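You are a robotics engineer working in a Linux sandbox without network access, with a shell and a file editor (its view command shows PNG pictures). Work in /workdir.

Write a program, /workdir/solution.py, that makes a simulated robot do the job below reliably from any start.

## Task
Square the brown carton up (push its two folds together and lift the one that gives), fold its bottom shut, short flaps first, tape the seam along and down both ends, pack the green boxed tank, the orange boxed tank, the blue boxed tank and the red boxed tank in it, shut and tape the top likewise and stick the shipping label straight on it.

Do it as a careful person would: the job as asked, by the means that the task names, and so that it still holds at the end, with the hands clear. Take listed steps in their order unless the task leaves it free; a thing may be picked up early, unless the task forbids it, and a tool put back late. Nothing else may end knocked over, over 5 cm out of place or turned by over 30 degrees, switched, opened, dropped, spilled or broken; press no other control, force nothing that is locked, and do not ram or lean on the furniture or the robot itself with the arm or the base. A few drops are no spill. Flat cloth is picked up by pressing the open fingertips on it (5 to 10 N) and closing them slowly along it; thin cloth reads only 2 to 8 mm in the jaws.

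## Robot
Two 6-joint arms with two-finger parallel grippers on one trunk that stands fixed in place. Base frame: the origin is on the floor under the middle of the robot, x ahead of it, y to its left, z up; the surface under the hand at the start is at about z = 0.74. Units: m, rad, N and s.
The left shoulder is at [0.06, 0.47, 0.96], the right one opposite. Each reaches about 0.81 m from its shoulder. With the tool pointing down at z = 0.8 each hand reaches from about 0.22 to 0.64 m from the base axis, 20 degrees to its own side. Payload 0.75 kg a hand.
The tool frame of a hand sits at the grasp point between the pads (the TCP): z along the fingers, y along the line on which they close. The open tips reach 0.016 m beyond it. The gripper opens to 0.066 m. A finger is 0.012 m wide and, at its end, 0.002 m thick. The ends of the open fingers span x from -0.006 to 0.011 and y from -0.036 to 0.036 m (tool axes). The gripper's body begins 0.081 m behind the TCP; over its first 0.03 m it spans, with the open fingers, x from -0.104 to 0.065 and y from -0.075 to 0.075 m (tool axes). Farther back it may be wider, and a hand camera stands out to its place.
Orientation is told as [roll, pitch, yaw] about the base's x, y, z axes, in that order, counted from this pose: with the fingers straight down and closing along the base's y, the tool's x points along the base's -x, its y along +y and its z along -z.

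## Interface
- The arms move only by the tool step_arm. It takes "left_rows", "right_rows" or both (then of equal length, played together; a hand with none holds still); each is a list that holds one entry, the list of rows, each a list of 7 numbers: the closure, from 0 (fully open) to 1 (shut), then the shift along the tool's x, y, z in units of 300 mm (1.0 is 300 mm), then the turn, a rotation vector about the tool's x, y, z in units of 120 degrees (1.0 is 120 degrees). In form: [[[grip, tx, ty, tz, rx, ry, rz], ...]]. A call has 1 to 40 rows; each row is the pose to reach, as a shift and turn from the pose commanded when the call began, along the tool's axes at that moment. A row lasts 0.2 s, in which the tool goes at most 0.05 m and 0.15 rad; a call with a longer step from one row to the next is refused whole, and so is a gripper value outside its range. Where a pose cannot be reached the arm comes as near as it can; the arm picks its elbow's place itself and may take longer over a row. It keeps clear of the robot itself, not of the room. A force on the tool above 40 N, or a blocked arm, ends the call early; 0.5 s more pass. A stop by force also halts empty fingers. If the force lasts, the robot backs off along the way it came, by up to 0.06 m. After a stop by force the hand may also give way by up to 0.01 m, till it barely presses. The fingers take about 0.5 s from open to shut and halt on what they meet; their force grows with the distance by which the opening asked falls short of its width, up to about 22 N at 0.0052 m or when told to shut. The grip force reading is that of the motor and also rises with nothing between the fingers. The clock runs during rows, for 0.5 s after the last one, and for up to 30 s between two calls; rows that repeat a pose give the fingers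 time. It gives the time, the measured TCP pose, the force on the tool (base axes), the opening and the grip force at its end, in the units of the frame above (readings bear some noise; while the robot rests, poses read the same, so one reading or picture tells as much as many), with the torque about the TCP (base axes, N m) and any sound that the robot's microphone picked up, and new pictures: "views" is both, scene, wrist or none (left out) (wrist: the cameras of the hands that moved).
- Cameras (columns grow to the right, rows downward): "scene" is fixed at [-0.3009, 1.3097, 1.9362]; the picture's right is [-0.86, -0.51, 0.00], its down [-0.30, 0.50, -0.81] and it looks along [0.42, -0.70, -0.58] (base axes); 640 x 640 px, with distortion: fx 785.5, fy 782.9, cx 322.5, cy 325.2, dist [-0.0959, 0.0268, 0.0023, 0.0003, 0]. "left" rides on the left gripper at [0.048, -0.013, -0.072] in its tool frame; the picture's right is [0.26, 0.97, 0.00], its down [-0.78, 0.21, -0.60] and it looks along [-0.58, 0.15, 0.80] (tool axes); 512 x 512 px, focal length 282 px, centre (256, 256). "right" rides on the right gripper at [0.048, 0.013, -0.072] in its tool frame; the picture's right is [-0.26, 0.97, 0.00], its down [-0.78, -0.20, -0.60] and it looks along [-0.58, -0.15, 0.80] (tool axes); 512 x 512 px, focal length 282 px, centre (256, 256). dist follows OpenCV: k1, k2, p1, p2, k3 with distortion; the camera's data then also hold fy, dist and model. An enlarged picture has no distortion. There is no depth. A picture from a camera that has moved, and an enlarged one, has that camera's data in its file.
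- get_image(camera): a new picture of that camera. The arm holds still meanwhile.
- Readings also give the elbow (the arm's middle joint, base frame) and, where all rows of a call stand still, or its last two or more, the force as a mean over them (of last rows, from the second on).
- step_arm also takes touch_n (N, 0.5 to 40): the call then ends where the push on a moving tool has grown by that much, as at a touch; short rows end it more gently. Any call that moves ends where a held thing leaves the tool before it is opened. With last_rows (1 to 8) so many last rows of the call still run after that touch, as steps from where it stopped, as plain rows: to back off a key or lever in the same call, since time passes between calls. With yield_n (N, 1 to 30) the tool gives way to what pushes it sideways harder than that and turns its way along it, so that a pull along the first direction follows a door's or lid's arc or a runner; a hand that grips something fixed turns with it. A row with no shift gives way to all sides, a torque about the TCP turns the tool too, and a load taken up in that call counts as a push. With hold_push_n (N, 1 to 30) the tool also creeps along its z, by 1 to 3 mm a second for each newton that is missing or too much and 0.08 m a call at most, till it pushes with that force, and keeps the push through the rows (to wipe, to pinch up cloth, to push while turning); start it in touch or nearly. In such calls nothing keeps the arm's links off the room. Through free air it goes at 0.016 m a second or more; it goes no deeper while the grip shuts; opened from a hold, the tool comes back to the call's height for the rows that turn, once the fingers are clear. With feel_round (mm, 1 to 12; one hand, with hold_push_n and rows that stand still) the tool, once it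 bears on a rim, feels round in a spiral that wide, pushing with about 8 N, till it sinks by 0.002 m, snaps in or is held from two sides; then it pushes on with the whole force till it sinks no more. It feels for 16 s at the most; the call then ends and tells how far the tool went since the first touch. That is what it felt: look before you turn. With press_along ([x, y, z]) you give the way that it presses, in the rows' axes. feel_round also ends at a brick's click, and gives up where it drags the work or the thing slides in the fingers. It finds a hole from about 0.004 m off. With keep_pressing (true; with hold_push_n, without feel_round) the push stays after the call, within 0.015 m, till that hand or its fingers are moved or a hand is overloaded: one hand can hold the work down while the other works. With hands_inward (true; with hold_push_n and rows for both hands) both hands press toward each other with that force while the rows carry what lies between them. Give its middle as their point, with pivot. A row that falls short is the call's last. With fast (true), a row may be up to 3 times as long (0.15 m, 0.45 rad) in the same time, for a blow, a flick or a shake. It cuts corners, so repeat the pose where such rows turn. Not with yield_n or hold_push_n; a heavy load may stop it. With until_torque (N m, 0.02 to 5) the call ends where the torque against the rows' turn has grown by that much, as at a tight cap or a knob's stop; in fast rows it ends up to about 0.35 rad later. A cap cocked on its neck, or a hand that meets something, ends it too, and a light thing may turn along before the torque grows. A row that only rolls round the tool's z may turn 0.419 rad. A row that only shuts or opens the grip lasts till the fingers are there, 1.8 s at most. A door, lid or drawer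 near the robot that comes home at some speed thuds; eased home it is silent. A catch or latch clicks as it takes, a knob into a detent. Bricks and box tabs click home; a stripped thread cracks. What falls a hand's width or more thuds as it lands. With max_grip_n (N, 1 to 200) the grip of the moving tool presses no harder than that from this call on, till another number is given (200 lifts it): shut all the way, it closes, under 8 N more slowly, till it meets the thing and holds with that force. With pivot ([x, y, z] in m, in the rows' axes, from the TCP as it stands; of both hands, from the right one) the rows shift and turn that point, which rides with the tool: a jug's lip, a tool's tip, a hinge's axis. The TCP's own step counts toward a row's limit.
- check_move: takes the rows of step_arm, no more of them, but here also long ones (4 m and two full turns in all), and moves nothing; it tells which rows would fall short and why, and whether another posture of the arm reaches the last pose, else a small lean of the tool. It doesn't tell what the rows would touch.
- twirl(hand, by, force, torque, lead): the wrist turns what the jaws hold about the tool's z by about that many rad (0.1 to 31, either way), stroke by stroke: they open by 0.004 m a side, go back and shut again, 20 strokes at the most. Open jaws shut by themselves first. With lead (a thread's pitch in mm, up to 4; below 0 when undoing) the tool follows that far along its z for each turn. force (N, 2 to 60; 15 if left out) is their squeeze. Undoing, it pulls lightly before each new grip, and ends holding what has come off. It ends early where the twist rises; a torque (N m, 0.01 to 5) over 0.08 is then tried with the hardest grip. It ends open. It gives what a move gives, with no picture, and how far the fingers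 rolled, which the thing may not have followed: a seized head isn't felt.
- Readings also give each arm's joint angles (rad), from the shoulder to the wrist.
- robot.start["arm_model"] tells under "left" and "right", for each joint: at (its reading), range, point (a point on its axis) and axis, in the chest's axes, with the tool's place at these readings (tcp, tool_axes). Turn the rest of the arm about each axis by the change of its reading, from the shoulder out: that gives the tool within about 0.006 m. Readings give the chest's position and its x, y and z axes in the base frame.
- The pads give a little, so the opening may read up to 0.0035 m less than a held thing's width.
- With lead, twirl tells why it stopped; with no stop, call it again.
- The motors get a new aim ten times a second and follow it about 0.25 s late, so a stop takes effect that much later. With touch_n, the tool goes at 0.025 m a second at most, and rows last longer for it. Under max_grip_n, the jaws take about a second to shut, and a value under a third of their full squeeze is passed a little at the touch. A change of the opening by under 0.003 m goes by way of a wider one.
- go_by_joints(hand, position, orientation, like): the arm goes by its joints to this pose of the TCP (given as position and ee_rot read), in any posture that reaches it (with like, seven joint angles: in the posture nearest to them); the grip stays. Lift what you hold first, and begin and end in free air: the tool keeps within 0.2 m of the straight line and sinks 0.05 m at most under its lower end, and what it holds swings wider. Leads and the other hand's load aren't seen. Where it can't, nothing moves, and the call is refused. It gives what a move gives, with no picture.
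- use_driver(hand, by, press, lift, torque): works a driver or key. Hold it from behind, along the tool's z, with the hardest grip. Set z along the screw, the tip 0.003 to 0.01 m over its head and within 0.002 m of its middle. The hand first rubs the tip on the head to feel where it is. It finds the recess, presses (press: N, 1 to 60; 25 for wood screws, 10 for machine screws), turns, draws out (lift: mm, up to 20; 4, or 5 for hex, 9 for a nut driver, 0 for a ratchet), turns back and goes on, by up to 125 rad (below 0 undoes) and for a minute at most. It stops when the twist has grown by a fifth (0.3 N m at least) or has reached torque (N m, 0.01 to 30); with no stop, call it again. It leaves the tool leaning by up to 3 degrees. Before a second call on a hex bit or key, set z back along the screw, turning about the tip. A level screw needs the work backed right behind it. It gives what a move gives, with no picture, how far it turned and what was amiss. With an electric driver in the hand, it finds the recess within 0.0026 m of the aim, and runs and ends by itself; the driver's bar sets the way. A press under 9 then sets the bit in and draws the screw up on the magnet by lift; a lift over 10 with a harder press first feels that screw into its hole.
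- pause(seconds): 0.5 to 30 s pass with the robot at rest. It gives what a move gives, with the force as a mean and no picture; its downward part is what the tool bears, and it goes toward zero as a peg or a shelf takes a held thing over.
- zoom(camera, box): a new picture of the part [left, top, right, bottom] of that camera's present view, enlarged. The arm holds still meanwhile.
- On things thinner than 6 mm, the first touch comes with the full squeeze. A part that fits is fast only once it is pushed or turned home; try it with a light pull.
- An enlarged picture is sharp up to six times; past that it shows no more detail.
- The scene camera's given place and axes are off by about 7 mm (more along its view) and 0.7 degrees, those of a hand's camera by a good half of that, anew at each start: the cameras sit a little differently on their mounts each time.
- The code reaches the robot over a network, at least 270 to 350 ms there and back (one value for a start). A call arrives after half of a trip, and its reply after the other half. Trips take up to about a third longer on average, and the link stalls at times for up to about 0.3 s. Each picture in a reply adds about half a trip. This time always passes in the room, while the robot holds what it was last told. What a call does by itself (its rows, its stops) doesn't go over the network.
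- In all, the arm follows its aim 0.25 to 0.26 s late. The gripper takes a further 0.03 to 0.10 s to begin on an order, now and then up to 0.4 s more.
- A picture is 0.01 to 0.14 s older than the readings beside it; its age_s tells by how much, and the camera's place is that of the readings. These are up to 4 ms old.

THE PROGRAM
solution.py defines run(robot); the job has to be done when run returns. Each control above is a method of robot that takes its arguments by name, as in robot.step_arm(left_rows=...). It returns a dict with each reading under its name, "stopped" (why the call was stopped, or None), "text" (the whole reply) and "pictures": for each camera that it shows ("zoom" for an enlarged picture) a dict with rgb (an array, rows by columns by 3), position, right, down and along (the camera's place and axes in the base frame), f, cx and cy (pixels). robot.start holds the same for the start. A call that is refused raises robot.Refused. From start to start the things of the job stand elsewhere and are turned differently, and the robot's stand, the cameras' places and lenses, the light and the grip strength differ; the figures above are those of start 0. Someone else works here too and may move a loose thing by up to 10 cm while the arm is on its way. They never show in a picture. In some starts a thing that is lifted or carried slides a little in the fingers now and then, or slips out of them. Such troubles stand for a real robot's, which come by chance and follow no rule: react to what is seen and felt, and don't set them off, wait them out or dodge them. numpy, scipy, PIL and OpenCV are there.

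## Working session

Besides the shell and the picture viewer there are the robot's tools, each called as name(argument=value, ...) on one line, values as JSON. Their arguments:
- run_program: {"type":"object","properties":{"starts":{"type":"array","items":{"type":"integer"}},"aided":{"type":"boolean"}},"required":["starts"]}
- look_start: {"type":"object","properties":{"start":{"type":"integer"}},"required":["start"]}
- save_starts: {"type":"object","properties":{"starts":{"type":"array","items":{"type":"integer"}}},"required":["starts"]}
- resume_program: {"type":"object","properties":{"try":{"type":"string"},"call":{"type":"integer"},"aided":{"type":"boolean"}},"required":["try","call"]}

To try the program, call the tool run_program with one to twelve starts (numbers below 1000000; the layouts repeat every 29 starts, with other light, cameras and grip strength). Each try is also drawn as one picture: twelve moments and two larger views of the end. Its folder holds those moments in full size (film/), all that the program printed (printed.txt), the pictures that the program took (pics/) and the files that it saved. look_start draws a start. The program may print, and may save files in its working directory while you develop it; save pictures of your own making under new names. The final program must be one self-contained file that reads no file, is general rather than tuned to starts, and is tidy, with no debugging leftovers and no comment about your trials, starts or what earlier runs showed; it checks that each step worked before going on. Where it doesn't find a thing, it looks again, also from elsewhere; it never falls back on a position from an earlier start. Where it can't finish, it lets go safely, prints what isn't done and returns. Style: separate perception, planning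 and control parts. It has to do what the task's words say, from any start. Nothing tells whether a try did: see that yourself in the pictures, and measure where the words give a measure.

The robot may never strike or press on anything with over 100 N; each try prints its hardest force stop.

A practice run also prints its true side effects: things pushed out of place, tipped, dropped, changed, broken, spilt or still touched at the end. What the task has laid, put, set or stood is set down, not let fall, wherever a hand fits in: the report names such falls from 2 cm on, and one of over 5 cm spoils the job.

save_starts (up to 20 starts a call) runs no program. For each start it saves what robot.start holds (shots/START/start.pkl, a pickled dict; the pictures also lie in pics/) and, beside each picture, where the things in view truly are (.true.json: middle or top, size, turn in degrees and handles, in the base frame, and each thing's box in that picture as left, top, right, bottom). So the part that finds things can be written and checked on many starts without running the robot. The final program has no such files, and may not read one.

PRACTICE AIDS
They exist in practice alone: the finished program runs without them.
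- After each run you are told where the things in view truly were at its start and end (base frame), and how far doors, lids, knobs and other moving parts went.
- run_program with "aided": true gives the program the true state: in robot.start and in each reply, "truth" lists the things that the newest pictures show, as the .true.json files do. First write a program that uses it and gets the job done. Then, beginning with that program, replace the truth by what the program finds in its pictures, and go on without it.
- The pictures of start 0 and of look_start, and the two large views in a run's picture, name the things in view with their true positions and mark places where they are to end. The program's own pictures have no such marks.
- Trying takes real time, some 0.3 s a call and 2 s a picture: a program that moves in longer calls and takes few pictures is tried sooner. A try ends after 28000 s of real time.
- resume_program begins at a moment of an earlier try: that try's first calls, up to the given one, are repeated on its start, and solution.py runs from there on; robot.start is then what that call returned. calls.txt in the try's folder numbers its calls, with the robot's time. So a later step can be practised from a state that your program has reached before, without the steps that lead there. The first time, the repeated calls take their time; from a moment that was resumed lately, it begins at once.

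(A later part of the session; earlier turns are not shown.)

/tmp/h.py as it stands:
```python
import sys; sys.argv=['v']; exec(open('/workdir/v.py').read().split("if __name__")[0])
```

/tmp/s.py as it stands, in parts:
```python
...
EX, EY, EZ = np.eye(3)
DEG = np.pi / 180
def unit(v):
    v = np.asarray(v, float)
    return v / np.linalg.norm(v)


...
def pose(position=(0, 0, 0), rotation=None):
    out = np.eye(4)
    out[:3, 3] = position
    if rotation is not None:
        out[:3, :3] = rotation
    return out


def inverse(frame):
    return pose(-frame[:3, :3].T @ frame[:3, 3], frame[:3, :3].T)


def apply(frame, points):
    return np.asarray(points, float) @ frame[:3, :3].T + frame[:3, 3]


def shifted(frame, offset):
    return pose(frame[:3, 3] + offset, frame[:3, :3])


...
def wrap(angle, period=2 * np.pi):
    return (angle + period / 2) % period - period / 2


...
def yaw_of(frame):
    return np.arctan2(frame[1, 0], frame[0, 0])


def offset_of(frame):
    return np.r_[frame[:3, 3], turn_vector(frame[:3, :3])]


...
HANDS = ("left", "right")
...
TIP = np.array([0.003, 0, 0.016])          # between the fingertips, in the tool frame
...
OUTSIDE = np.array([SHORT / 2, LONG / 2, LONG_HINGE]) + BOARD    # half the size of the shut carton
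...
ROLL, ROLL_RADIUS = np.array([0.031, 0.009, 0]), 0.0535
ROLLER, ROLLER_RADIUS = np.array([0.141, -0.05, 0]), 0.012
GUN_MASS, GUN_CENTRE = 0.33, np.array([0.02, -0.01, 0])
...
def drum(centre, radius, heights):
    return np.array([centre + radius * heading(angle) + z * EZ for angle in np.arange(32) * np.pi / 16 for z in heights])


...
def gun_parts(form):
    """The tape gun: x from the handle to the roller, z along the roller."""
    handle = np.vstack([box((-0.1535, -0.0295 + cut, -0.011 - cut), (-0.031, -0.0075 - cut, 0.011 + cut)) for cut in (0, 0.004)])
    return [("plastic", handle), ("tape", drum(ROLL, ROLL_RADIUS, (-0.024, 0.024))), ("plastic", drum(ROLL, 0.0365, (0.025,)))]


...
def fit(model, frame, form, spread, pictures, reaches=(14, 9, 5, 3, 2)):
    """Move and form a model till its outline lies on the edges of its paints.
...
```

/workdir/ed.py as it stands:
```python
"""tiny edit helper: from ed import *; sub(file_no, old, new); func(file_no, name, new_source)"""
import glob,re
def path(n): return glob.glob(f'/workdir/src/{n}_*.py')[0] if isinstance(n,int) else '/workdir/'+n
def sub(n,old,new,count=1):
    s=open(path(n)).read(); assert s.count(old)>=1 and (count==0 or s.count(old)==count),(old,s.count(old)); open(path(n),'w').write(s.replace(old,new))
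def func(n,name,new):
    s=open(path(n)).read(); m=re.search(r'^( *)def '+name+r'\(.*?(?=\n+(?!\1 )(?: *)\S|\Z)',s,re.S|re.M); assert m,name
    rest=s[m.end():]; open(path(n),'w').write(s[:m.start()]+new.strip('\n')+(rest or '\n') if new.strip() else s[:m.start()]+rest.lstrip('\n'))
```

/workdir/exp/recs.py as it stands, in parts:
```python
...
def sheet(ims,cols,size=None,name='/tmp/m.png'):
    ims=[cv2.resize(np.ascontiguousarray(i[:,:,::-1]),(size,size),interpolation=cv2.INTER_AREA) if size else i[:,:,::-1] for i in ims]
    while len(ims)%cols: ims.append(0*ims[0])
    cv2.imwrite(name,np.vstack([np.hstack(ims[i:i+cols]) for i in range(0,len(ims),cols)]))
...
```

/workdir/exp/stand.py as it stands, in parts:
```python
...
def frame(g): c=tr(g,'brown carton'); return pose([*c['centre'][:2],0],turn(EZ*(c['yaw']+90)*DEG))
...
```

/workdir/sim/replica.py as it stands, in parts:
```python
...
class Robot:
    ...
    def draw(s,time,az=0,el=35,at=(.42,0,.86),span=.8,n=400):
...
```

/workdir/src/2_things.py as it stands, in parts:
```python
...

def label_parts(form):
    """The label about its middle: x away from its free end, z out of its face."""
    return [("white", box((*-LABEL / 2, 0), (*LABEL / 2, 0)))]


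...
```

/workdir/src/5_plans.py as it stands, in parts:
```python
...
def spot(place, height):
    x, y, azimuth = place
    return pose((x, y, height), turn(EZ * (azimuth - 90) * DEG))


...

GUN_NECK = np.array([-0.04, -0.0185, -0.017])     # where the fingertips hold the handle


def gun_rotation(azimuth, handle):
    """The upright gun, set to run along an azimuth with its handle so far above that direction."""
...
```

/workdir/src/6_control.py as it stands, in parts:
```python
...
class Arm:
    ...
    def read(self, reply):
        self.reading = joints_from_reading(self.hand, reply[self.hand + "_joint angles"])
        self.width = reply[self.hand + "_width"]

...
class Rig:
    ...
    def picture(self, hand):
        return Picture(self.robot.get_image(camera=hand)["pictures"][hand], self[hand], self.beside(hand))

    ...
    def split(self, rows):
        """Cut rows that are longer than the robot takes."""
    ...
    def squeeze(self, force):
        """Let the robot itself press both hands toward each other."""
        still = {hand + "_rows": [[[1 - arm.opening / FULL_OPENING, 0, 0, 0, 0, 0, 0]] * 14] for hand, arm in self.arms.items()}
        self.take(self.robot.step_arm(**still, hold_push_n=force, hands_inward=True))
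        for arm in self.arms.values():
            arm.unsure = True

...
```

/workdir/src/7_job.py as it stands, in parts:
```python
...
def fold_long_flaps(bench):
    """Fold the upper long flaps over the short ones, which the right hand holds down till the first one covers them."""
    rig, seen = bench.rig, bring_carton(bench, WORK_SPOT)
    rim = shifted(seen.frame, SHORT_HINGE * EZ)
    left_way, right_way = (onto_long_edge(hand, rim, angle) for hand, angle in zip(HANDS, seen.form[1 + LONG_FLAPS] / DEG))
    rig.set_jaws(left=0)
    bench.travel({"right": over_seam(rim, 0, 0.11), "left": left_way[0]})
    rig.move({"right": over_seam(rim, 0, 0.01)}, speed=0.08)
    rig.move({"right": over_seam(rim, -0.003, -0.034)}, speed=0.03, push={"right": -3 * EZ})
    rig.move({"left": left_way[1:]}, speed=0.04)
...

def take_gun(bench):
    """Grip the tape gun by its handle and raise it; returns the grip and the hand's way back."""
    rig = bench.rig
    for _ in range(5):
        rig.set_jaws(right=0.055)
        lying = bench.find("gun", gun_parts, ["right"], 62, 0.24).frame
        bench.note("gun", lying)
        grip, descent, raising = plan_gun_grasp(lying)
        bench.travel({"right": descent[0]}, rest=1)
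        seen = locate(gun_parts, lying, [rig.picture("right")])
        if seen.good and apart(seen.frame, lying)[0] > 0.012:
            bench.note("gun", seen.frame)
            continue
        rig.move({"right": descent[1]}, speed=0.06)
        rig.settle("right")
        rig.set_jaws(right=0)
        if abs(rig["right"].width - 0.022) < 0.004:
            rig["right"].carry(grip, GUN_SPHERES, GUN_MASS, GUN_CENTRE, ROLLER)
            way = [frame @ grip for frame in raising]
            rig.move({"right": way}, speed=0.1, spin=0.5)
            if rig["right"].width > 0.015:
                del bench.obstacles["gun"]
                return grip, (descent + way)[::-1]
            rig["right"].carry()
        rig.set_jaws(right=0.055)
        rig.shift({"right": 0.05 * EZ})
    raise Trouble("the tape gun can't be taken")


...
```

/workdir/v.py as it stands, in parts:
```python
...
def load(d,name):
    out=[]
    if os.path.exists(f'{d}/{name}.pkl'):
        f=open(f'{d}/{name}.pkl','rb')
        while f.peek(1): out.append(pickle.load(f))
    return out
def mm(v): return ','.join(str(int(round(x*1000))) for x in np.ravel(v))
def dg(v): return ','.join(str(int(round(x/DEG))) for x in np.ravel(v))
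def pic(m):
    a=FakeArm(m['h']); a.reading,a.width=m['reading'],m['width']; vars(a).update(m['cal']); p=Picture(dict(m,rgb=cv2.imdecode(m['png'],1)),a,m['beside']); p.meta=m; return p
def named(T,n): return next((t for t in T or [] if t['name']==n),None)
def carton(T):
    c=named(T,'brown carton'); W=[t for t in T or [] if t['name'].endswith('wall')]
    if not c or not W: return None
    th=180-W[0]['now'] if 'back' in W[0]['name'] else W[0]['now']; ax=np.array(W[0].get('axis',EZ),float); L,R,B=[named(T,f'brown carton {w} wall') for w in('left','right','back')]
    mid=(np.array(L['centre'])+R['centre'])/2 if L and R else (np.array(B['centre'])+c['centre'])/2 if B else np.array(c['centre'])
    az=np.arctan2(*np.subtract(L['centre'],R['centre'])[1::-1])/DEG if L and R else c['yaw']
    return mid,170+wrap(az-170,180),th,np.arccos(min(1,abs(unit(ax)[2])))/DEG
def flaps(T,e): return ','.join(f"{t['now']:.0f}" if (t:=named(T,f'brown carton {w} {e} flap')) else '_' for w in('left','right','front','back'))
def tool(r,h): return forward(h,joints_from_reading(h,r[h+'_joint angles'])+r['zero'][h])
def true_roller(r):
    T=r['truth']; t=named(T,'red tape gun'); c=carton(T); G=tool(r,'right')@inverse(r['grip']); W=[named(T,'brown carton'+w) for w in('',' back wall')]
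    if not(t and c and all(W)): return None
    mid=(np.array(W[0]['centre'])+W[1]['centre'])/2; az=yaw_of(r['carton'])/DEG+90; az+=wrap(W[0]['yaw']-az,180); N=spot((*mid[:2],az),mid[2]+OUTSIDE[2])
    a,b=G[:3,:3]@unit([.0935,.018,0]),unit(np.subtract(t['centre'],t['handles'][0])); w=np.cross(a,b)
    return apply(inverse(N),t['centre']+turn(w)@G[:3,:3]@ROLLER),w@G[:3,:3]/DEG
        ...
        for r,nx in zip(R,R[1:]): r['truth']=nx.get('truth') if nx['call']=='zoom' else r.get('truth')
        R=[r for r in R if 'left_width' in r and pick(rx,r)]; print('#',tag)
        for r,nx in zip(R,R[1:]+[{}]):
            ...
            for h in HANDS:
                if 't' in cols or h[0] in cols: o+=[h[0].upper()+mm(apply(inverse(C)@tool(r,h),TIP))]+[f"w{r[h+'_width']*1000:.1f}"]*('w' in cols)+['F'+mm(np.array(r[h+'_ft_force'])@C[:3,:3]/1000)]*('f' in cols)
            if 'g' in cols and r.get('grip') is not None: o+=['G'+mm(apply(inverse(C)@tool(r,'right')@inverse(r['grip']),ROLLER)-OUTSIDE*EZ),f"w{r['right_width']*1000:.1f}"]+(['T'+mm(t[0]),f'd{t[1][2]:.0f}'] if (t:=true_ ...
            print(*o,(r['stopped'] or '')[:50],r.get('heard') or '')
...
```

```bash
cd /workdir && cat > /tmp/t2.py <<'EOF'
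exec(open('/tmp/h.py').read())
shown=0
for d in sorted(glob.glob('runs/05[456]_start*')):
    R=[r for r in load(d,'rec') if 'left_width' in r]
    for i,r in enumerate(R):
        if r['args'].get('hold_push_n',0)>20:
            F=lambda r,h:','.join(f'{x:.0f}' for x in r[h+'_ft_force'])
            print(d[5:].replace('_start',':'),r['args']['hold_push_n'],'STOP' if r['stopped'] else 'ok',*[f"| L{F(x,'left')} R{F(x,'right')} th{carton(x['truth'])[2]:.1f} z{carton(x['truth'])[0][2]*1000:.0f}" for x in R[i-1:i+2]],f"dt{r['time']-R[i-1]['time']:.1f}",f"-> {carton(R[i+3]['truth'])[2]:.0f}")
            if r['stopped'] and shown<2: shown+=1; print('   ',r['stopped']); print('   ',[l for l in r['text'].split('\n') if not re.match('left_|right_|chest|time|truth',l)][:3].__str__()[:600])
EOF
python3 /tmp/t2.py
```

```text
055:0 26 ok | L-4,11,9 R1,-10,-4 th2.0 z754 | L-14,31,16 R-9,-31,3 th3.4 z754 | L5,10,8 R7,-12,-2 th7.8 z754 dt3.7 -> 72
055:1 26 STOP | L-7,14,9 R-1,-10,-3 th2.0 z754 | L4,-1,0 R2,-0,-0 th5.2 z756 | L-8,11,5 R-3,-10,1 th5.1 z755 dt3.4 -> 68
    stopped in row 14 (left hand): the force on the tool passed its limit at 40 N (the readings are from after the stop); the commanded pose is now the measured one
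    ["left joints allow a turn about the tool's z of: [4.887, -1.047]", "right joints allow a turn about the tool's z of: [4.363, -1.745]", 'stops so far: 1, the hardest at 40 N']
055:2 26 ok | L1,8,4 R-1,-11,-5 th2.0 z754 | L-11,32,13 R-9,-30,4 th7.8 z754 | L7,8,3 R7,-11,-3 th7.8 z754 dt3.7 -> 74
055:4 26 ok | L-3,11,1 R0,-11,-4 th3.5 z754 | L-10,31,9 R-6,-29,4 th9.0 z756 | L8,8,2 R6,-12,-2 th8.2 z755 dt3.6 -> 78
055:6 26 ok | L-1,10,4 R-1,-12,-4 th2.0 z754 | L-8,30,10 R-8,-31,4 th7.8 z755 | L6,9,1 R6,-10,-3 th8.2 z755 dt3.7 -> 72
055:8 26 ok | L-0,9,5 R-1,-9,-3 th2.0 z755 | L-9,30,10 R-7,-29,4 th8.5 z756 | L8,9,3 R6,-12,-2 th8.3 z756 dt3.6 -> 78
056:0 26 ok | L-0,8,8 R0,-10,-4 th2.0 z754 | L-15,30,17 R-9,-31,3 th7.5 z754 | L8,10,6 R8,-10,-1 th7.7 z754 dt3.6 -> 73
056:1 26 STOP | L-5,11,12 R0,-8,-4 th2.0 z755 | L2,-1,1 R2,0,-0 th5.3 z756 | L-6,11,4 R-4,-9,1 th4.9 z754 dt2.8 -> 68
    stopped in row 10 (left hand): the force on the tool passed its limit at 40 N (the readings are from after the stop); the commanded pose is now the measured one
    ["left joints allow a turn about the tool's z of: [4.887, -1.047]", "right joints allow a turn about the tool's z of: [4.363, -1.745]", 'stops so far: 1, the hardest at 40 N']
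056:10 26 STOP | L1,6,5 R1,-8,-3 th2.0 z754 | L4,-3,-0 R1,-1,-0 th5.3 z755 | L-7,8,2 R-4,-2,2 th2.0 z746 dt2.2 -> 2
056:10 28 STOP | L-6,15,3 R1,-8,-2 th2.0 z754 | L7,-6,3 R0,1,-1 th5.2 z754 | L-8,10,2 R-4,-1,1 th2.0 z746 dt2.1 -> 2
056:11 26 STOP | L-6,8,15 R2,-8,-3 th2.0 z754 | L1,0,4 R3,1,-1 th5.5 z754 | L-7,10,5 R-5,-9,2 th5.5 z754 dt2.1 -> 67
056:3 26 ok | L-2,4,16 R-0,1,-2 th2.0 z746 | L-4,5,1 R-4,-4,2 th2.0 z746 | L-4,5,2 R-5,-5,1 th2.0 z747 dt3.7 -> 2
056:3 28 STOP | L-4,12,5 R0,-9,-3 th2.2 z754 | L1,-1,2 R-2,-0,0 th2.0 z746 | L-5,7,4 R-4,-2,2 th2.0 z746 dt2.4 -> 2
056:3 30 STOP | L-3,10,1 R2,-8,-4 th2.0 z753 | L1,0,3 R-2,-1,-0 th5.1 z754 | L-6,8,4 R-4,-0,1 th2.0 z746 dt2.7 -> 2
056:4 26 STOP | L-3,13,12 R0,-8,-4 th2.0 z755 | L-0,1,2 R-1,-2,0 th5.1 z756 | L-5,5,2 R-4,-2,2 th2.0 z746 dt2.4 -> 2
056:4 28 STOP | L-1,9,6 R1,-8,-4 th2.0 z755 | L3,-2,1 R-0,-1,0 th5.2 z756 | L-8,14,5 R-3,-8,1 th5.2 z756 dt2.4 -> 67
056:5 26 ok | L1,8,3 R-2,-11,-5 th2.0 z753 | L-8,30,11 R-10,-31,4 th7.2 z754 | L8,11,3 R6,-10,-2 th7.4 z754 dt3.6 -> 75
056:7 26 ok | L-2,9,3 R0,-10,-4 th2.0 z752 | L-11,30,13 R-7,-30,3 th6.6 z753 | L7,9,5 R7,-10,-3 th5.9 z752 dt3.7 -> 76
```

```bash
cd /workdir && cat > /tmp/t3.py <<'EOF'
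exec(open('/tmp/h.py').read())
import collections
C=collections.defaultdict(list)
for d in sorted(glob.glob('runs/0*_start*')):
    try: R=load(d,'rec')
    except Exception: continue
    if R and isinstance(R[0],list): R=R[0]
    for r in R:
        if isinstance(r,dict) and r.get('stopped'): C[re.sub(r'[\d.]+','#',r['stopped'])[:230].replace('left hand','H').replace('right hand','H')].append(d[5:8])
for k,v in C.items(): print(len(v),sorted(set(v)),k)
for d in sorted(glob.glob('runs/05[56]_start*')):
    R=[r for r in load(d,'rec') if 'left_width' in r and r['who'].startswith('survey')]
    print(d[5:].replace('_start',':'),*[np.percentile([np.linalg.norm(r[h+'_ft_force']) for r in R],70).round(1) for h in HANDS],end=' | ')
EOF
python3 /tmp/t3.py
```

```text
21 ['009', '014', '024', '028', '036', '053', '055', '056'] stopped in row # (H): the force on the tool passed its limit at # N (the readings are from after the stop); the commanded pose is now the measured one
3 ['011', '013'] stopped in row # (H): the force on the tool changed by as much as was asked; the commanded pose now lies on the row's line, as far along as the tool got
27 ['014', '015', '024', '025', '028', '033'] stopped in row # (H): the arm was blocked (hand on something outside); the commanded pose is now the measured one
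14 ['034', '035', '053', '055', '056'] stopped in row # (H): the held thing left the tool; the commanded pose is now the measured one
1 ['047'] stopped in row # (H): the arm was blocked; the commanded pose is now the measured one
055:0 4.8 4.9 | 055:1 4.5 4.2 | 055:2 4.9 4.7 | 055:4 4.3 4.4 | 055:6 4.5 4.4 | 055:8 4.7 4.0 | 056:0 4.8 4.7 | 056:1 4.9 4.4 | 056:10 4.9 4.4 | 056:11 4.1 4.9 | 056:3 4.6 4.1 | 056:4 4.6 4.4 | 056:5 5.2 4.6 | 056:7 4.6 3.7 | 
```

```bash
cd /workdir && ./v.py seen 056:0 carton; ./v.py calls 056:0 'fold_long' ctb | tr '\n' '|' | sed 's/ th[0-9.]*//g'; echo; ./v.py calls 056 '' | grep -i "left the\|^#\|held" | cut -c1-12 | tr '\n' '|'; ls runs/056_start10/film runs/056_start10/pics | head -30 | tr '\n' ' '; python3 - <<'EOF'
exec(open('/tmp/h.py').read())
M=[m for m in load('runs/056_start10','meta')]
ims=[cv2.imdecode(M[k]['png'],1) for k in (6,7)]
f=sorted(glob.glob('runs/056_start10/film/*'))[0]
sheet([cv2.resize(cv2.imread(f)[...,::-1],(512,512))]+ims,3,430)
EOF
```

```text
0 95 carto 1.00/272 379,-63,870 71 4,0,2,0,1,0,1,0,0 | true 385,-64,871 az251 th94 b0,0,0,0 u0,-0,_,_
0 105 carto 0.98/294 381,-60,870 70 0,-1,76,1,75,0,1,2,0 | true 388,-62,871 az250 th90 b75,76,0,0 u0,-0,_,_
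0 117 carto 0.98/297 400,-49,870 104 1,0,75,0,76,0,0,1,1 | true 407,-48,871 az103 th91 b75,76,0,0 u0,-0,_,_
0 130 carto 0.82/247 419,-41,870 138 -1,-9,75,-1,77,1,1,2,1 | true 424,-40,871 az138 th89 b75,76,0,0 u0,_,1,_
# 0|131 241 C424,-40,871 az138 t0 75,76,0,0 L62,232,216 R-241,-15,212  |133 242 C424,-40,871 az138 t0 75,76,0,0 L123,49,152 R-1,0,159  |134 243 C424,-40,871 az138 t0 75,76,0,0 L123,49,153 R0,-1,57  |135 244 C421,-46,871 az139 t0 98,98,-1,-0 L123,48,153 R-6,0,8  |136 245 C420,-46,872 az139 t0 99,99,-1,11 L59,46,132 R-7,-1,7  |137 246 C420,-48,871 az139 t0 99,100,-1,37 L30,44,116 R-7,-1,6  |138 247 C394,-78,871 az145 t0 75,88,-1,16 L12,49,113 R-40,-1,165  |139 249 C380,-108,871 az150 t0 75,88,-1,16 L-8,48,53 R-40,0,166  |140 250 C369,-100,890 az139 t20 75,86,-54,14 L-6,49,50 R-113,-25,158  |141 251 C360,-104,894 az140 t35 75,86,-27,14 L57,50,107 R-114,-24,157  |142 253 C360,-104,894 az140 t35 75,86,-27,14 L30,51,51 R-114,-23,157  |143 254 C360,-104,894 az140 t35 75,86,-27,14 L31,52,39 R-114,-23,157  |144 255 C383,-78,893 az143 t37 75,86,-32,7 L34,52,38 R-42,-23,128  |145 256 C404,-65,888 az149 t35 75,98,_,13 L50,49,36 R17,-27,83  |146 257 C404,-65,888 az149 t35 75,98,_,13 L51,49,36 R18,-27,83  |147 259 C393,-76,909 az148 t28 75,83,-41,1 L40,51,39 R-11,-24,140  |148 261 C410,-56,894 az149 t29 74,81,-28,7 L65,49,111 R-9,-24,151  |149 262 C424,-56,894 az145 t28 74,80,-31,5 L65,49,115 R-8,-24,152  |
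# 0|82 162 C459,|83 162 C460,|# 1|# 10|# 11|# 3|# 4|105 162 C464|# 5|81 162 C434,|# 7|runs/056_start10/film: 00_0s.png 01_15s.png 02_36s.png 03_46s.png 04_57s.png 05_79s.png 06_96s.png 07_115s.png 08_130s.png 09_146s.png 10_174s.png 11_194s.png  runs/056_start10/pics: 000_left.json 000_left.png 000_right.json 000_right.png 000_scene.json 000_scene.png 006_left.json 006_left.png 009_left.json 009_left.png 012_left.json 012_left.png 014_left.json 014_left.png 017_left.json 
```

View /tmp/m.png

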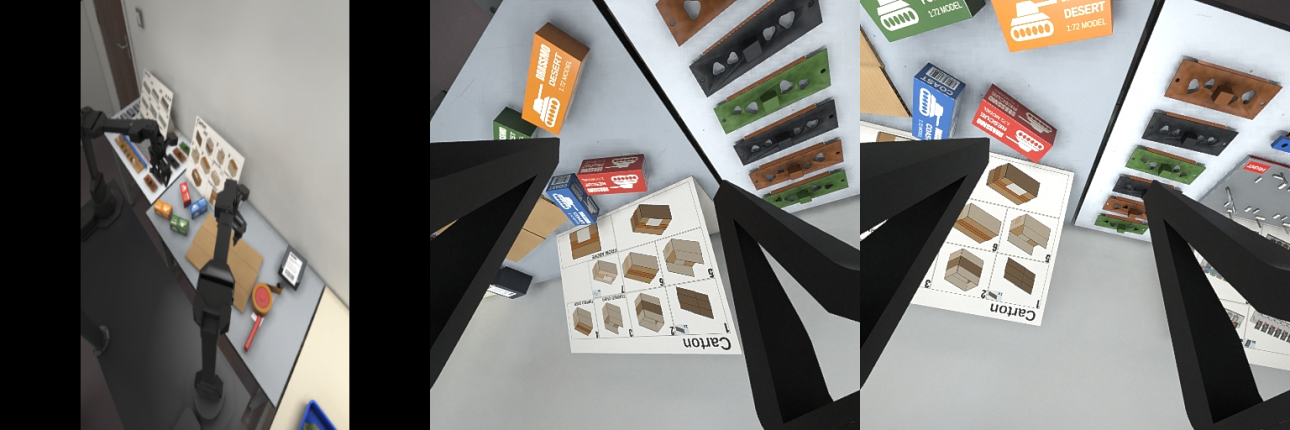

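```bash
cd /workdir && cat > /tmp/t4.py <<'EOF'
exec(open('/tmp/h.py').read())
for d in sorted(glob.glob('runs/05[56]_start*')):
    R=[r for r in load(d,'rec') if 'left_width' in r and r['who'].startswith('fold_long')]
    for i,r in enumerate(R):
        C=r['carton']; p=apply(inverse(C)@tool(r,'right'),TIP)
        if abs(p[2]-.057)<.008 and abs(p[0])<.01 and abs(p[1])<.01:
            e='bottom' if C[2,3]>.83 else 'top'; c0=carton(r['truth'])[0]; o=[]
            for x in R[i:i+6]:
                f=flaps(x['truth'],e).split(','); o.append(f"c{mm((carton(x['truth'])[0]-c0)@C[:3,0])} {f[0]}/{f[2]}/{f[3]} L{mm(apply(inverse(C)@tool(x,'left'),TIP)[::2]-(0,.047))}")
            print(d[5:].replace('_start',':'),e[0],*o,sep=' | ')
EOF
python3 /tmp/t4.py; ./v.py seen 056:1 '274-470' | cut -c1-130; ./v.py calls 056:1 'flare|stow_tank:4(3[6-9]|4)' cku | tr '\n' '|' | sed 's/ th[0-9.]*//g; s/ t0//g'
```

```text
055:1 | b | c0 74/-0/-0 L130,108 | c-5 99/-1/-0 L130,108 | c-5 101/-1/10 L54,90 | c-6 101/-1/36 L19,76 | c-8 83/-1/37 L15,76 | c-5 90/-1/90 L-16,11
055:2 | b | c0 75/-0/-0 L130,106 | c-4 101/-1/-0 L130,106 | c-5 102/-1/11 L56,91 | c-6 103/-1/40 L18,74 | c-8 84/-1/40 L15,74 | c-6 90/-1/90 L-13,12
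055:4 | b | c0 74/0/0 L132,108 | c-6 100/-1/0 L132,107 | c-6 102/-1/10 L54,92 | c-7 102/-1/38 L18,76 | c-10 83/-1/39 L14,76 | c-7 90/-1/90 L-15,12
055:6 | b | c0 76/0/0 L128,105 | c-5 100/-1/0 L128,106 | c-6 100/-1/12 L56,91 | c-6 101/-1/42 L18,72 | c-9 84/-1/42 L16,72 | c-9 90/-1/90 L-12,12
055:8 | b | c0 75/-0/-0 L130,106 | c-4 101/-1/-0 L130,106 | c-5 101/-1/10 L54,91 | c-5 102/-1/40 L15,73 | c-8 84/-1/41 L13,73 | c-6 90/-1/89 L-16,13
056:0 | b | c0 75/0/0 L123,106 | c-6 98/-1/-0 L123,106 | c-7 99/-1/11 L59,85 | c-8 99/-1/37 L30,69 | c-48 75/-1/16 L12,66 | c-80 75/-1/16 L-8,6
056:1 | b | c0 76/0/0 L112,106 | c-5 98/-1/-0 L112,107 | c-6 99/-1/11 L53,91 | c-6 99/-1/37 L18,75 | c-8 83/-1/39 L13,75 | c-5 90/-1/90 L-15,12
056:1 | t | c0 75/-16/-17 L135,108 | c0 92/-16/-17 L135,107 | c-3 94/-16/10 L47,92 | c-3 94/-16/37 L12,76 | c-3 83/-16/38 L12,76 | c0 89/-16/87 L-20,12
056:11 | b | c0 76/0/0 L112,105 | c-7 99/-1/-0 L112,105 | c-7 101/-1/10 L54,91 | c-8 101/-1/38 L17,75 | c-10 83/-1/38 L15,74 | c-7 90/-1/90 L-15,12
056:4 | b | c0 74/0/0 L114,104 | c-4 100/-1/0 L114,104 | c-4 100/-1/11 L54,91 | c-4 100/-1/41 L16,72 | c-6 84/-1/42 L13,73 | c-5 90/-1/90 L-15,12
056:5 | b | c0 75/-0/-0 L114,107 | c-5 98/-1/-0 L114,106 | c-6 100/-1/12 L56,91 | c-6 100/-1/41 L19,73 | c-8 84/-1/42 L16,72 | c-7 90/-1/90 L-12,12
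056:7 | b | c0 76/0/0 L112,105 | c-4 101/-1/0 L112,106 | c-5 102/-1/11 L56,91 | c-5 102/-1/40 L19,74 | c-7 84/-1/41 L16,73 | c-5 90/-1/89 L-13,13
1 278 carto 0.89/239 413,-16,794 175 2,2,0,6,4,90,90,90,90 | true 404,-9,792 az175 th88 b_,90,90,90 u0,-0,1,-0
1 294 tank_ 0.97/70 430,200,760 1  | true d13,-8,-1 -1
1 302 carto 0.93/114 414,-20,794 174 2,-20,0,-16,4,90,90,90,90 | true 406,-10,792 az176 th88 b90,90,_,90 u0,-0,-16,-17
1 324 tank_ 0.89/55 405,318,761 -57  | true d12,-8,0 -0
1 333 carto 0.93/120 414,-18,794 175 2,-20,0,-16,3,90,90,90,90 | true 406,-10,792 az176 th88 b_,_,_,90 u_,-0,-16,-17
1 355 tank_ 0.94/61 591,200,761 -80  | true d11,-12,0 -1
1 362 carto 0.94/114 415,-19,794 174 2,-19,0,-16,3,90,90,90,90 | true 406,-10,792 az176 th88 b90,_,_,90 u0,-0,-16,-17
1 380 tank_ 0.72/50 546,347,761 -68  | true d12,-9,0 -1
1 389 carto 0.93/118 417,-21,794 174 2,-20,0,-16,4,90,90,90,90 | true None
1 414 carto 0.88/233 415,-19,794 174 3,-19,-1,-18,5,90,90,90,90 | true 406,-14,792 az176 th88 b_,_,90,90 u0,-0,-16,-17
1 428 carto 0.84/250 418,-40,794 137 3,-18,-5,-13,3,90,90,90,90 | true 412,-33,792 az139 th88 b_,_,90,90 u0,-0,-16,-17
1 440 carto 0.86/262 416,-40,794 137 3,-18,75,-14,75,90,90,90,90 | true 410,-32,792 az139 th88 b_,_,90,90 u75,76,-16,-17
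1 463 carto 0.84/227 416,-40,794 137 3,55,76,53,75,90,90,90,90 | true 410,-33,792 az139 th88 b_,_,90,90 u89,89,50,53
1 466 gun_p 0.73/118 589,-365,769 -4  | true d8,-9,0 -1
1 468 gun_p 0.70/210 588,-366,769 -4  | true d7,-10,0 -1
# 1|279 387 C404,-9,792 az175 0,-0,1,-0  |283 388 C404,-9,792 az175 0,-0,1,-0  |285 389 C398,-11,792 az176 0,-0,-32,-34  |287 390 C398,-10,792 az176 0,-0,-33,-34  |288 391 C406,-10,792 az176 0,-0,-16,-17  |290 392 C406,-10,792 az176 0,-0,-16,-17  |318 436 C406,-10,792 az176 K-17,-87,-24/-3 0,_,-16,-17  |320 437 C406,-10,792 az176 K-17,-87,-24/-3 0,-0,-16,-17  |349 436 C406,-10,792 az176 K-17,-87,-24/-3 K-15,88,-24/-3 _,-0,-16,-17  |351 437 C406,-10,792 az176 K-17,-87,-24/-3 K-15,89,-24/-3 0,-0,-16,-17  |374 436 C410,-12,792 az175 K-16,-96,-24/-0 K-16,89,-24/-2 K-16,-27,-25/-1 0,_,-16,-17  |376 437 C410,-12,792 az175 K-16,-96,-24/-0 K-16,89,-24/-2 K-16,-27,-25/-1 0,-0,-16,-17  |405 436 C407,-13,792 az176 K-16,-97,-24/0 K-14,95,-24/-1 K-15,-41,-24/1 K-17,28,-25/-2 0,-0,-16,-17  |407 437 C406,-14,792 az176 K-15,-98,-24/0 K-15,95,-24/-1 K-14,-42,-24/1 K-18,27,-25/-2 0,-0,-16,-17  |
```

```bash
cd /workdir && ./v.py pics 056 'run_tape|tape_seam:35[01]' 400 4
```

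```text
8 pictures
```

View /tmp/m.png

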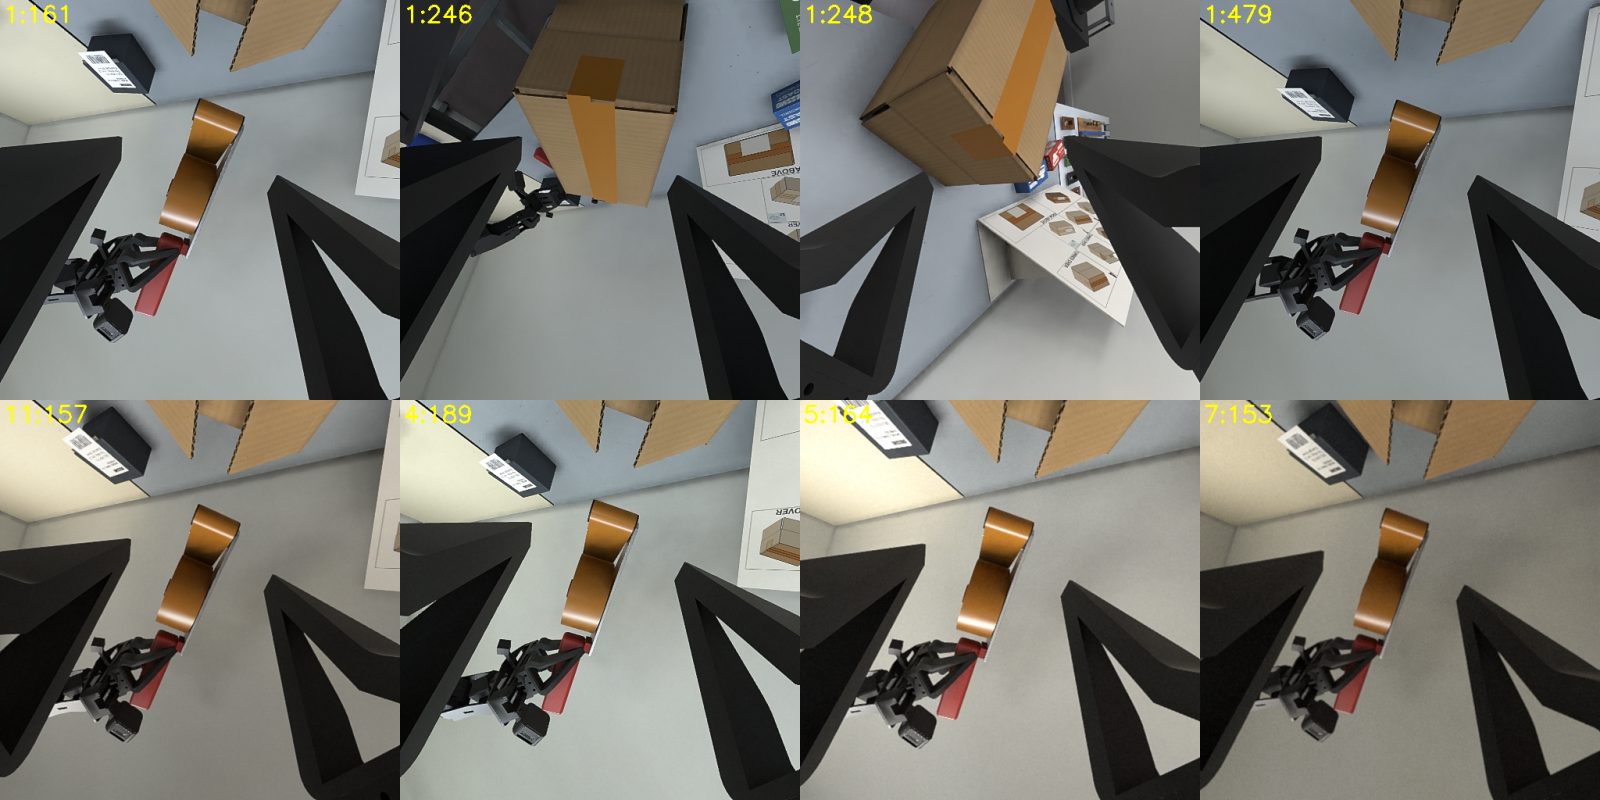

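```bash
cd /workdir && python3 - <<'EOF'
from ed import *
sub(2,'''def label_parts(''','''def held_gun_parts(form):
    """The gun about its neck, with the tape that runs down to the roller."""
    band = np.vstack([drum(ROLLER, ROLLER_RADIUS, (-0.024, 0.024)), drum(ROLL - ROLL_RADIUS * EY, 0, (-0.024, 0.024))[:2]])
    return [(paint, corners - GUN_NECK) for paint, corners in gun_parts(form)[:2] + [("tape", band)]]


def label_parts(''')
sub(5,'''GUN_NECK = np.array([-0.04, -0.0185, -0.017])     # where the fingertips hold the handle


''','')
sub(2,"GUN_MASS, GUN_CENTRE","GUN_NECK = np.array([-0.04, -0.0185, -0.017])         # where the fingertips hold the handle\nGUN_MASS, GUN_CENTRE")
EOF
cat > /tmp/t5.py <<'EOF'
exec(open('/tmp/h.py').read())
ims=[]
for d in sorted(glob.glob('runs/056_start*')):
    R={r['n']:r for r in load(d,'rec')}
    for m in load(d,'meta'):
        if m['who'].startswith('run_tape'):
            p=pic(m); r=dict(R[m['n']-2]); r['truth']=R[m['n']-1]['truth']; G=tool(r,'right')@inverse(r['grip'])
            s=fit(held_gun_parts,G@pose(GUN_NECK),np.zeros(0),[.002,.0005,.002,.01,.02,.004],[p]); S=s.frame@pose(-GUN_NECK)
            top=inverse(shifted(r['carton'],OUTSIDE[2]*EZ)); lower=[0]*4 if r['carton'][2,3]>.83 else [90]*4
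            c=fit(carton_parts,r['carton'],np.r_[0,52,75,52,75,lower]*DEG,np.r_[.004,.002,0,0,0,.005,0,.03,0,.03,np.zeros(5)],[p])
            t=true_roller(r)
            print(d[-7:],f'{s.support:.2f}/{s.count}','G',mm(apply(top@G,ROLLER)),'seen',mm(apply(top@S,ROLLER)),'T',t and mm(t[0]),'d',mm(offset_of(inverse(G@pose(GUN_NECK))@s.frame)[:3]),dg(offset_of(inverse(G)@S)[3:]),'carton far end',mm(apply(top@c.frame,(0,-.125,0))[:2]),f'{c.support:.2f}')
            ims.append(draw(p,held_gun_parts(()),s.frame)[90:430,100:400])
sheet([cv2.resize(i,(340,340)) for i in ims[:3]],3,340)
EOF
python3 /tmp/t5.py
```

```text
_start1 0.74/73 G 0,-166,65 seen 19,-165,65 T 21,-166,73 d -1,0,-2 0,5,0 carton far end 2,-127 0.89
_start1 0.69/59 G 2,-170,67 seen 15,-172,73 T 17,-170,76 d -7,0,-1 0,4,0 carton far end -3,-126 0.94
start11 0.58/34 G 1,-170,70 seen 17,-169,68 T 21,-172,76 d 2,0,4 0,6,0 carton far end 3,-125 0.84
_start4 0.65/56 G 3,-169,72 seen 11,-170,75 T 12,-170,77 d -4,0,-1 0,2,0 carton far end 0,-124 0.94
_start5 0.76/63 G 1,-170,70 seen 13,-172,75 T 4,-171,78 d -6,0,-4 0,3,0 carton far end 6,-124 0.88
_start7 0.64/39 G 0,-171,71 seen 9,-172,75 T 9,-171,77 d -5,0,1 0,3,0 carton far end 0,-127 0.85
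```

View /tmp/m.png

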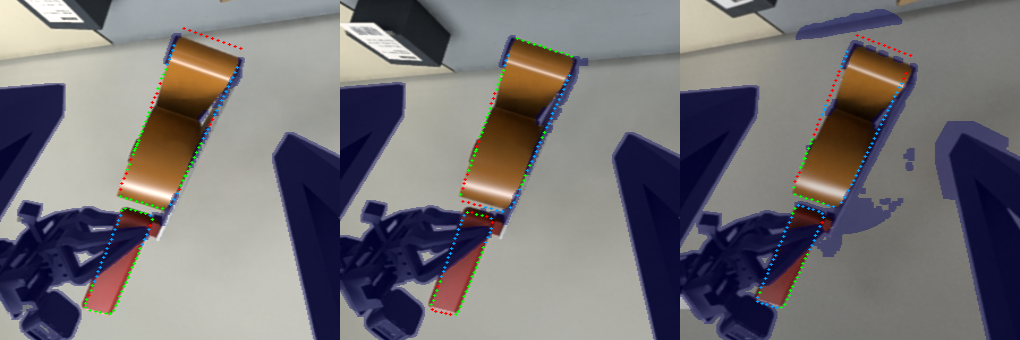

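```bash
cd /workdir && cat > /tmp/t6.py <<'EOF'
exec(open('/tmp/h.py').read())
for d in ('runs/056_start1','runs/056_start11','runs/056_start4'):
    R=load(d,'rec')
    for r,nx in zip(R,R[1:]): r['truth']=nx.get('truth') if nx['call']=='zoom' else r.get('truth')
    R=[r for r in R if 'left_width' in r and r['who'].startswith('run_tape') and r['n']<300]; N0=None; o=[]
    for r,nx in zip(R,R[1:]):
        W=[named(r['truth'],'brown carton'+w) for w in('',' back wall')]; t=true_roller(r)
        if not t: continue
        mid=(np.array(W[0]['centre'])+W[1]['centre'])/2; az=138+wrap(W[0]['yaw']-138,180)
        if N0 is None: N0=spot((*mid[:2],az),mid[2]); print(d,'az true',az,'mine',round(yaw_of(r['carton'])/DEG+90,1))
        N=spot((*mid[:2],az),mid[2]); G=apply(inverse(r['carton'])@tool(r,'right')@inverse(r['grip']),ROLLER)
        if nx['who']!=r['who'] or r['n']%3==0: o.append(f"{r['who'][-3:]} y{mm(t[0][1])} T{mm(t[0][0])} G{mm(G[0])} gun{mm(apply(inverse(N0)@N,t[0])[0]-G[0])} c{mm(apply(inverse(N0),mid)[0])}/{az-yaw_of(N0)/DEG-90:.1f}")
    print(*o,sep=' | ')
EOF
python3 /tmp/t6.py
```

```text
runs/056_start1 az true 140.0 mine 139.0
313 y-166 T21 G0 gun21 c0/0.0 | 314 y-166 T21 G0 gun21 c0/0.0 | 323 y-166 T21 G1 gun20 c0/0.0 | 324 y-170 T17 G-4 gun21 c0/0.0 | 325 y-171 T14 G-3 gun18 c1/0.0 | 326 y-172 T15 G-3 gun19 c1/0.0 | 327 y-141 T13 G-4 gun19 c2/0.0 | 327 y-142 T13 G-4 gun19 c2/0.0 | 328 y-124 T15 G-2 gun19 c2/0.0 | 329 y-123 T12 G-5 gun20 c3/0.0 | 329 y-70 T12 G-4 gun19 c3/0.0 | 329 y-15 T10 G-3 gun16 c3/0.0 | 330 y-13 T16 G-3 gun16 c-3/0.0 | 331 y-14 T15 G-3 gun16 c-3/0.0 | 332 y-12 T15 G-4 gun16 c-3/0.0 | 333 y21 T14 G-3 gun14 c-3/0.0 | 333 y37 T5 G-1 gun3 c-3/0.0 | 333 y100 T2 G-3 gun2 c-3/0.0 | 333 y126 T1 G-4 gun1 c-3/0.0 | 334 y156 T-1 G-5 gun0 c-4/0.0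 | 335 y141 T-3 G-8 gun1 c-4/0.0 | 335 y141 T2 G-2 gun0 c-4/0.0 | 335 y141 T-2 G-3 gun-2 c-4/0.0 | 336 y176 T0 G-4 gun0 c-4/0.0 | 337 y261 T-1 G-4 gun0 c-4/0.0
runs/056_start11 az true 139.0 mine 138.3
313 y-172 T21 G1 gun20 c0/0.0 | 314 y-172 T21 G1 gun20 c0/0.0 | 323 y-171 T20 G1 gun19 c0/0.0 | 324 y-171 T12 G-5 gun16 c0/0.0 | 325 y-171 T11 G-5 gun18 c1/0.0 | 326 y-171 T10 G-5 gun18 c3/0.0 | 327 y-140 T8 G-4 gun16 c3/0.0 | 327 y-141 T8 G-3 gun15 c3/0.0 | 328 y-122 T13 G-2 gun17 c3/0.0 | 329 y-85 T10 G-2 gun15 c3/0.0 | 329 y-44 T6 G-3 gun12 c3/0.0 | 329 y3 T0 G-3 gun5 c3/0.0 | 330 y3 T2 G-3 gun2 c-3/0.0 | 331 y4 T1 G-3 gun1 c-3/0.0 | 332 y2 T0 G-3 gun0 c-3/0.0 | 333 y28 T-3 G-3 gun-2 c-3/-1.0 | 333 y76 T-5 G-2 gun-5 c-3/-1.0 | 333 y145 T-7 G-9 gun-1 c-3/0.0 | 333 y140 T-6 G-3 gun-6 c-3/0.0
runs/056_start4 az true 138.0 mine 138.2
313 y-169 T11 G2 gun9 c0/0.0 | 314 y-170 T12 G3 gun9 c0/0.0 | 323 y-170 T12 G3 gun9 c0/0.0 | 324 y-173 T4 G-4 gun8 c0/0.0 | 325 y-173 T6 G-4 gun8 c-2/0.0 | 326 y-173 T5 G-4 gun9 c0/0.0 | 327 y-140 T1 G-9 gun11 c1/0.0 | 327 y-141 T4 G-3 gun8 c1/0.0 | 328 y-127 T3 G-3 gun9 c1/1.0 | 329 y-127 T2 G-5 gun8 c2/0.0 | 329 y-51 T0 G-5 gun7 c2/0.0 | 329 y-22 T4 G-2 gun7 c2/0.0 | 330 y-18 T6 G-2 gun5 c-4/0.0 | 331 y-19 T7 G-2 gun6 c-4/0.0 | 332 y-16 T6 G-3 gun5 c-4/0.0 | 333 y-16 T3 G-5 gun4 c-5/0.0 | 333 y21 T5 G0 gun1 c-4/0.0 | 333 y104 T1 G-1 gun-1 c-4/0.0 | 333 y142 T-4 G-3 gun-5 c-4/0.0 | 333 y143 T-4 G-2 gun-6 c-4/0.0
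```

```bash
cd /workdir && cat > /tmp/t7.py <<'EOF'
exec(open('/tmp/h.py').read())
for d in sorted(glob.glob('runs/05[56]_start*')):
    R=load(d,'rec'); o=[]; grip=None
    for r,nx in zip(R,R[1:]): r['truth']=nx.get('truth') if nx['call'] in('zoom','get_image') else r.get('truth')
    R=[r for r in R if 'left_width' in r and r['who'].startswith(('run_tape','take_gun')) and r['right_width']<.03 and r['n']<300]
    G0=None
    for r in R[:5]:
        t=named(r['truth'],'red tape gun')
        if not t: o.append('_'); continue
        T=tool(r,'right'); ax=unit(np.subtract(t['centre'],t['handles'][0]))@T[:3,:3]; h=apply(inverse(T),np.array(t['centre'])+.45*(np.array(t['handles'][0])-t['centre']))
        o.append(f"{r['who'][-3:]} {np.arctan2(ax[0],ax[2])/DEG:.1f} ({mm(h[::2])})")
    if R: print(d[5:],f"F{R[0]['right_grasp_force']:.0f}",*o,sep=' | ')
EOF
python3 /tmp/t7.py
```

```text
055_start1 | F24 | 268 60.4 (3,-2) | 272 57.9 (1,8) | 304 59.1 (9,8) | 304 59.1 (10,8) | 305 59.1 (10,9)
055_start2 | F34 | 268 55.6 (-4,-4) | 272 55.5 (3,7) | 304 55.7 (8,5) | 304 55.5 (8,4) | 305 55.6 (9,4)
055_start4 | F33 | 268 56.6 (2,0) | 272 56.1 (4,-3) | 304 55.2 (1,-3) | 304 56.0 (2,-3) | 305 56.0 (2,-4)
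055_start6 | F33 | 268 55.7 (5,3) | 272 56.3 (3,1) | 304 55.5 (-1,0) | 304 55.5 (0,0) | 305 55.6 (-1,1)
055_start8 | F33 | 268 59.6 (7,5) | 272 58.3 (3,1) | 304 57.5 (-6,3) | 304 57.5 (-6,2) | 305 57.6 (-6,2)
056_start1 | F23 | 283 59.8 (1,-4) | 287 54.1 (-3,6) | 313 54.1 (2,3) | 314 54.4 (3,4) | 323 54.6 (4,4)
056_start11 | F25 | 283 52.0 (10,2) | 287 43.8 (12,1) | 313 44.6 (6,2) | 314 44.5 (7,1) | 323 45.0 (7,2)
056_start4 | F33 | 283 53.0 (5,-3) | 287 49.3 (11,-6) | 313 49.0 (9,-5) | 314 48.6 (8,-6) | 323 48.7 (9,-6)
056_start5 | F26 | 283 55.9 (-1,-6) | 287 53.5 (3,-3) | 313 52.5 (8,-5) | 314 53.0 (8,-5) | 323 53.0 (8,-5)
056_start7 | F33 | 283 55.8 (4,-4) | 287 51.4 (10,-7) | 313 51.7 (9,-7) | 314 52.1 (9,-7) | 323 52.2 (10,-7)
```

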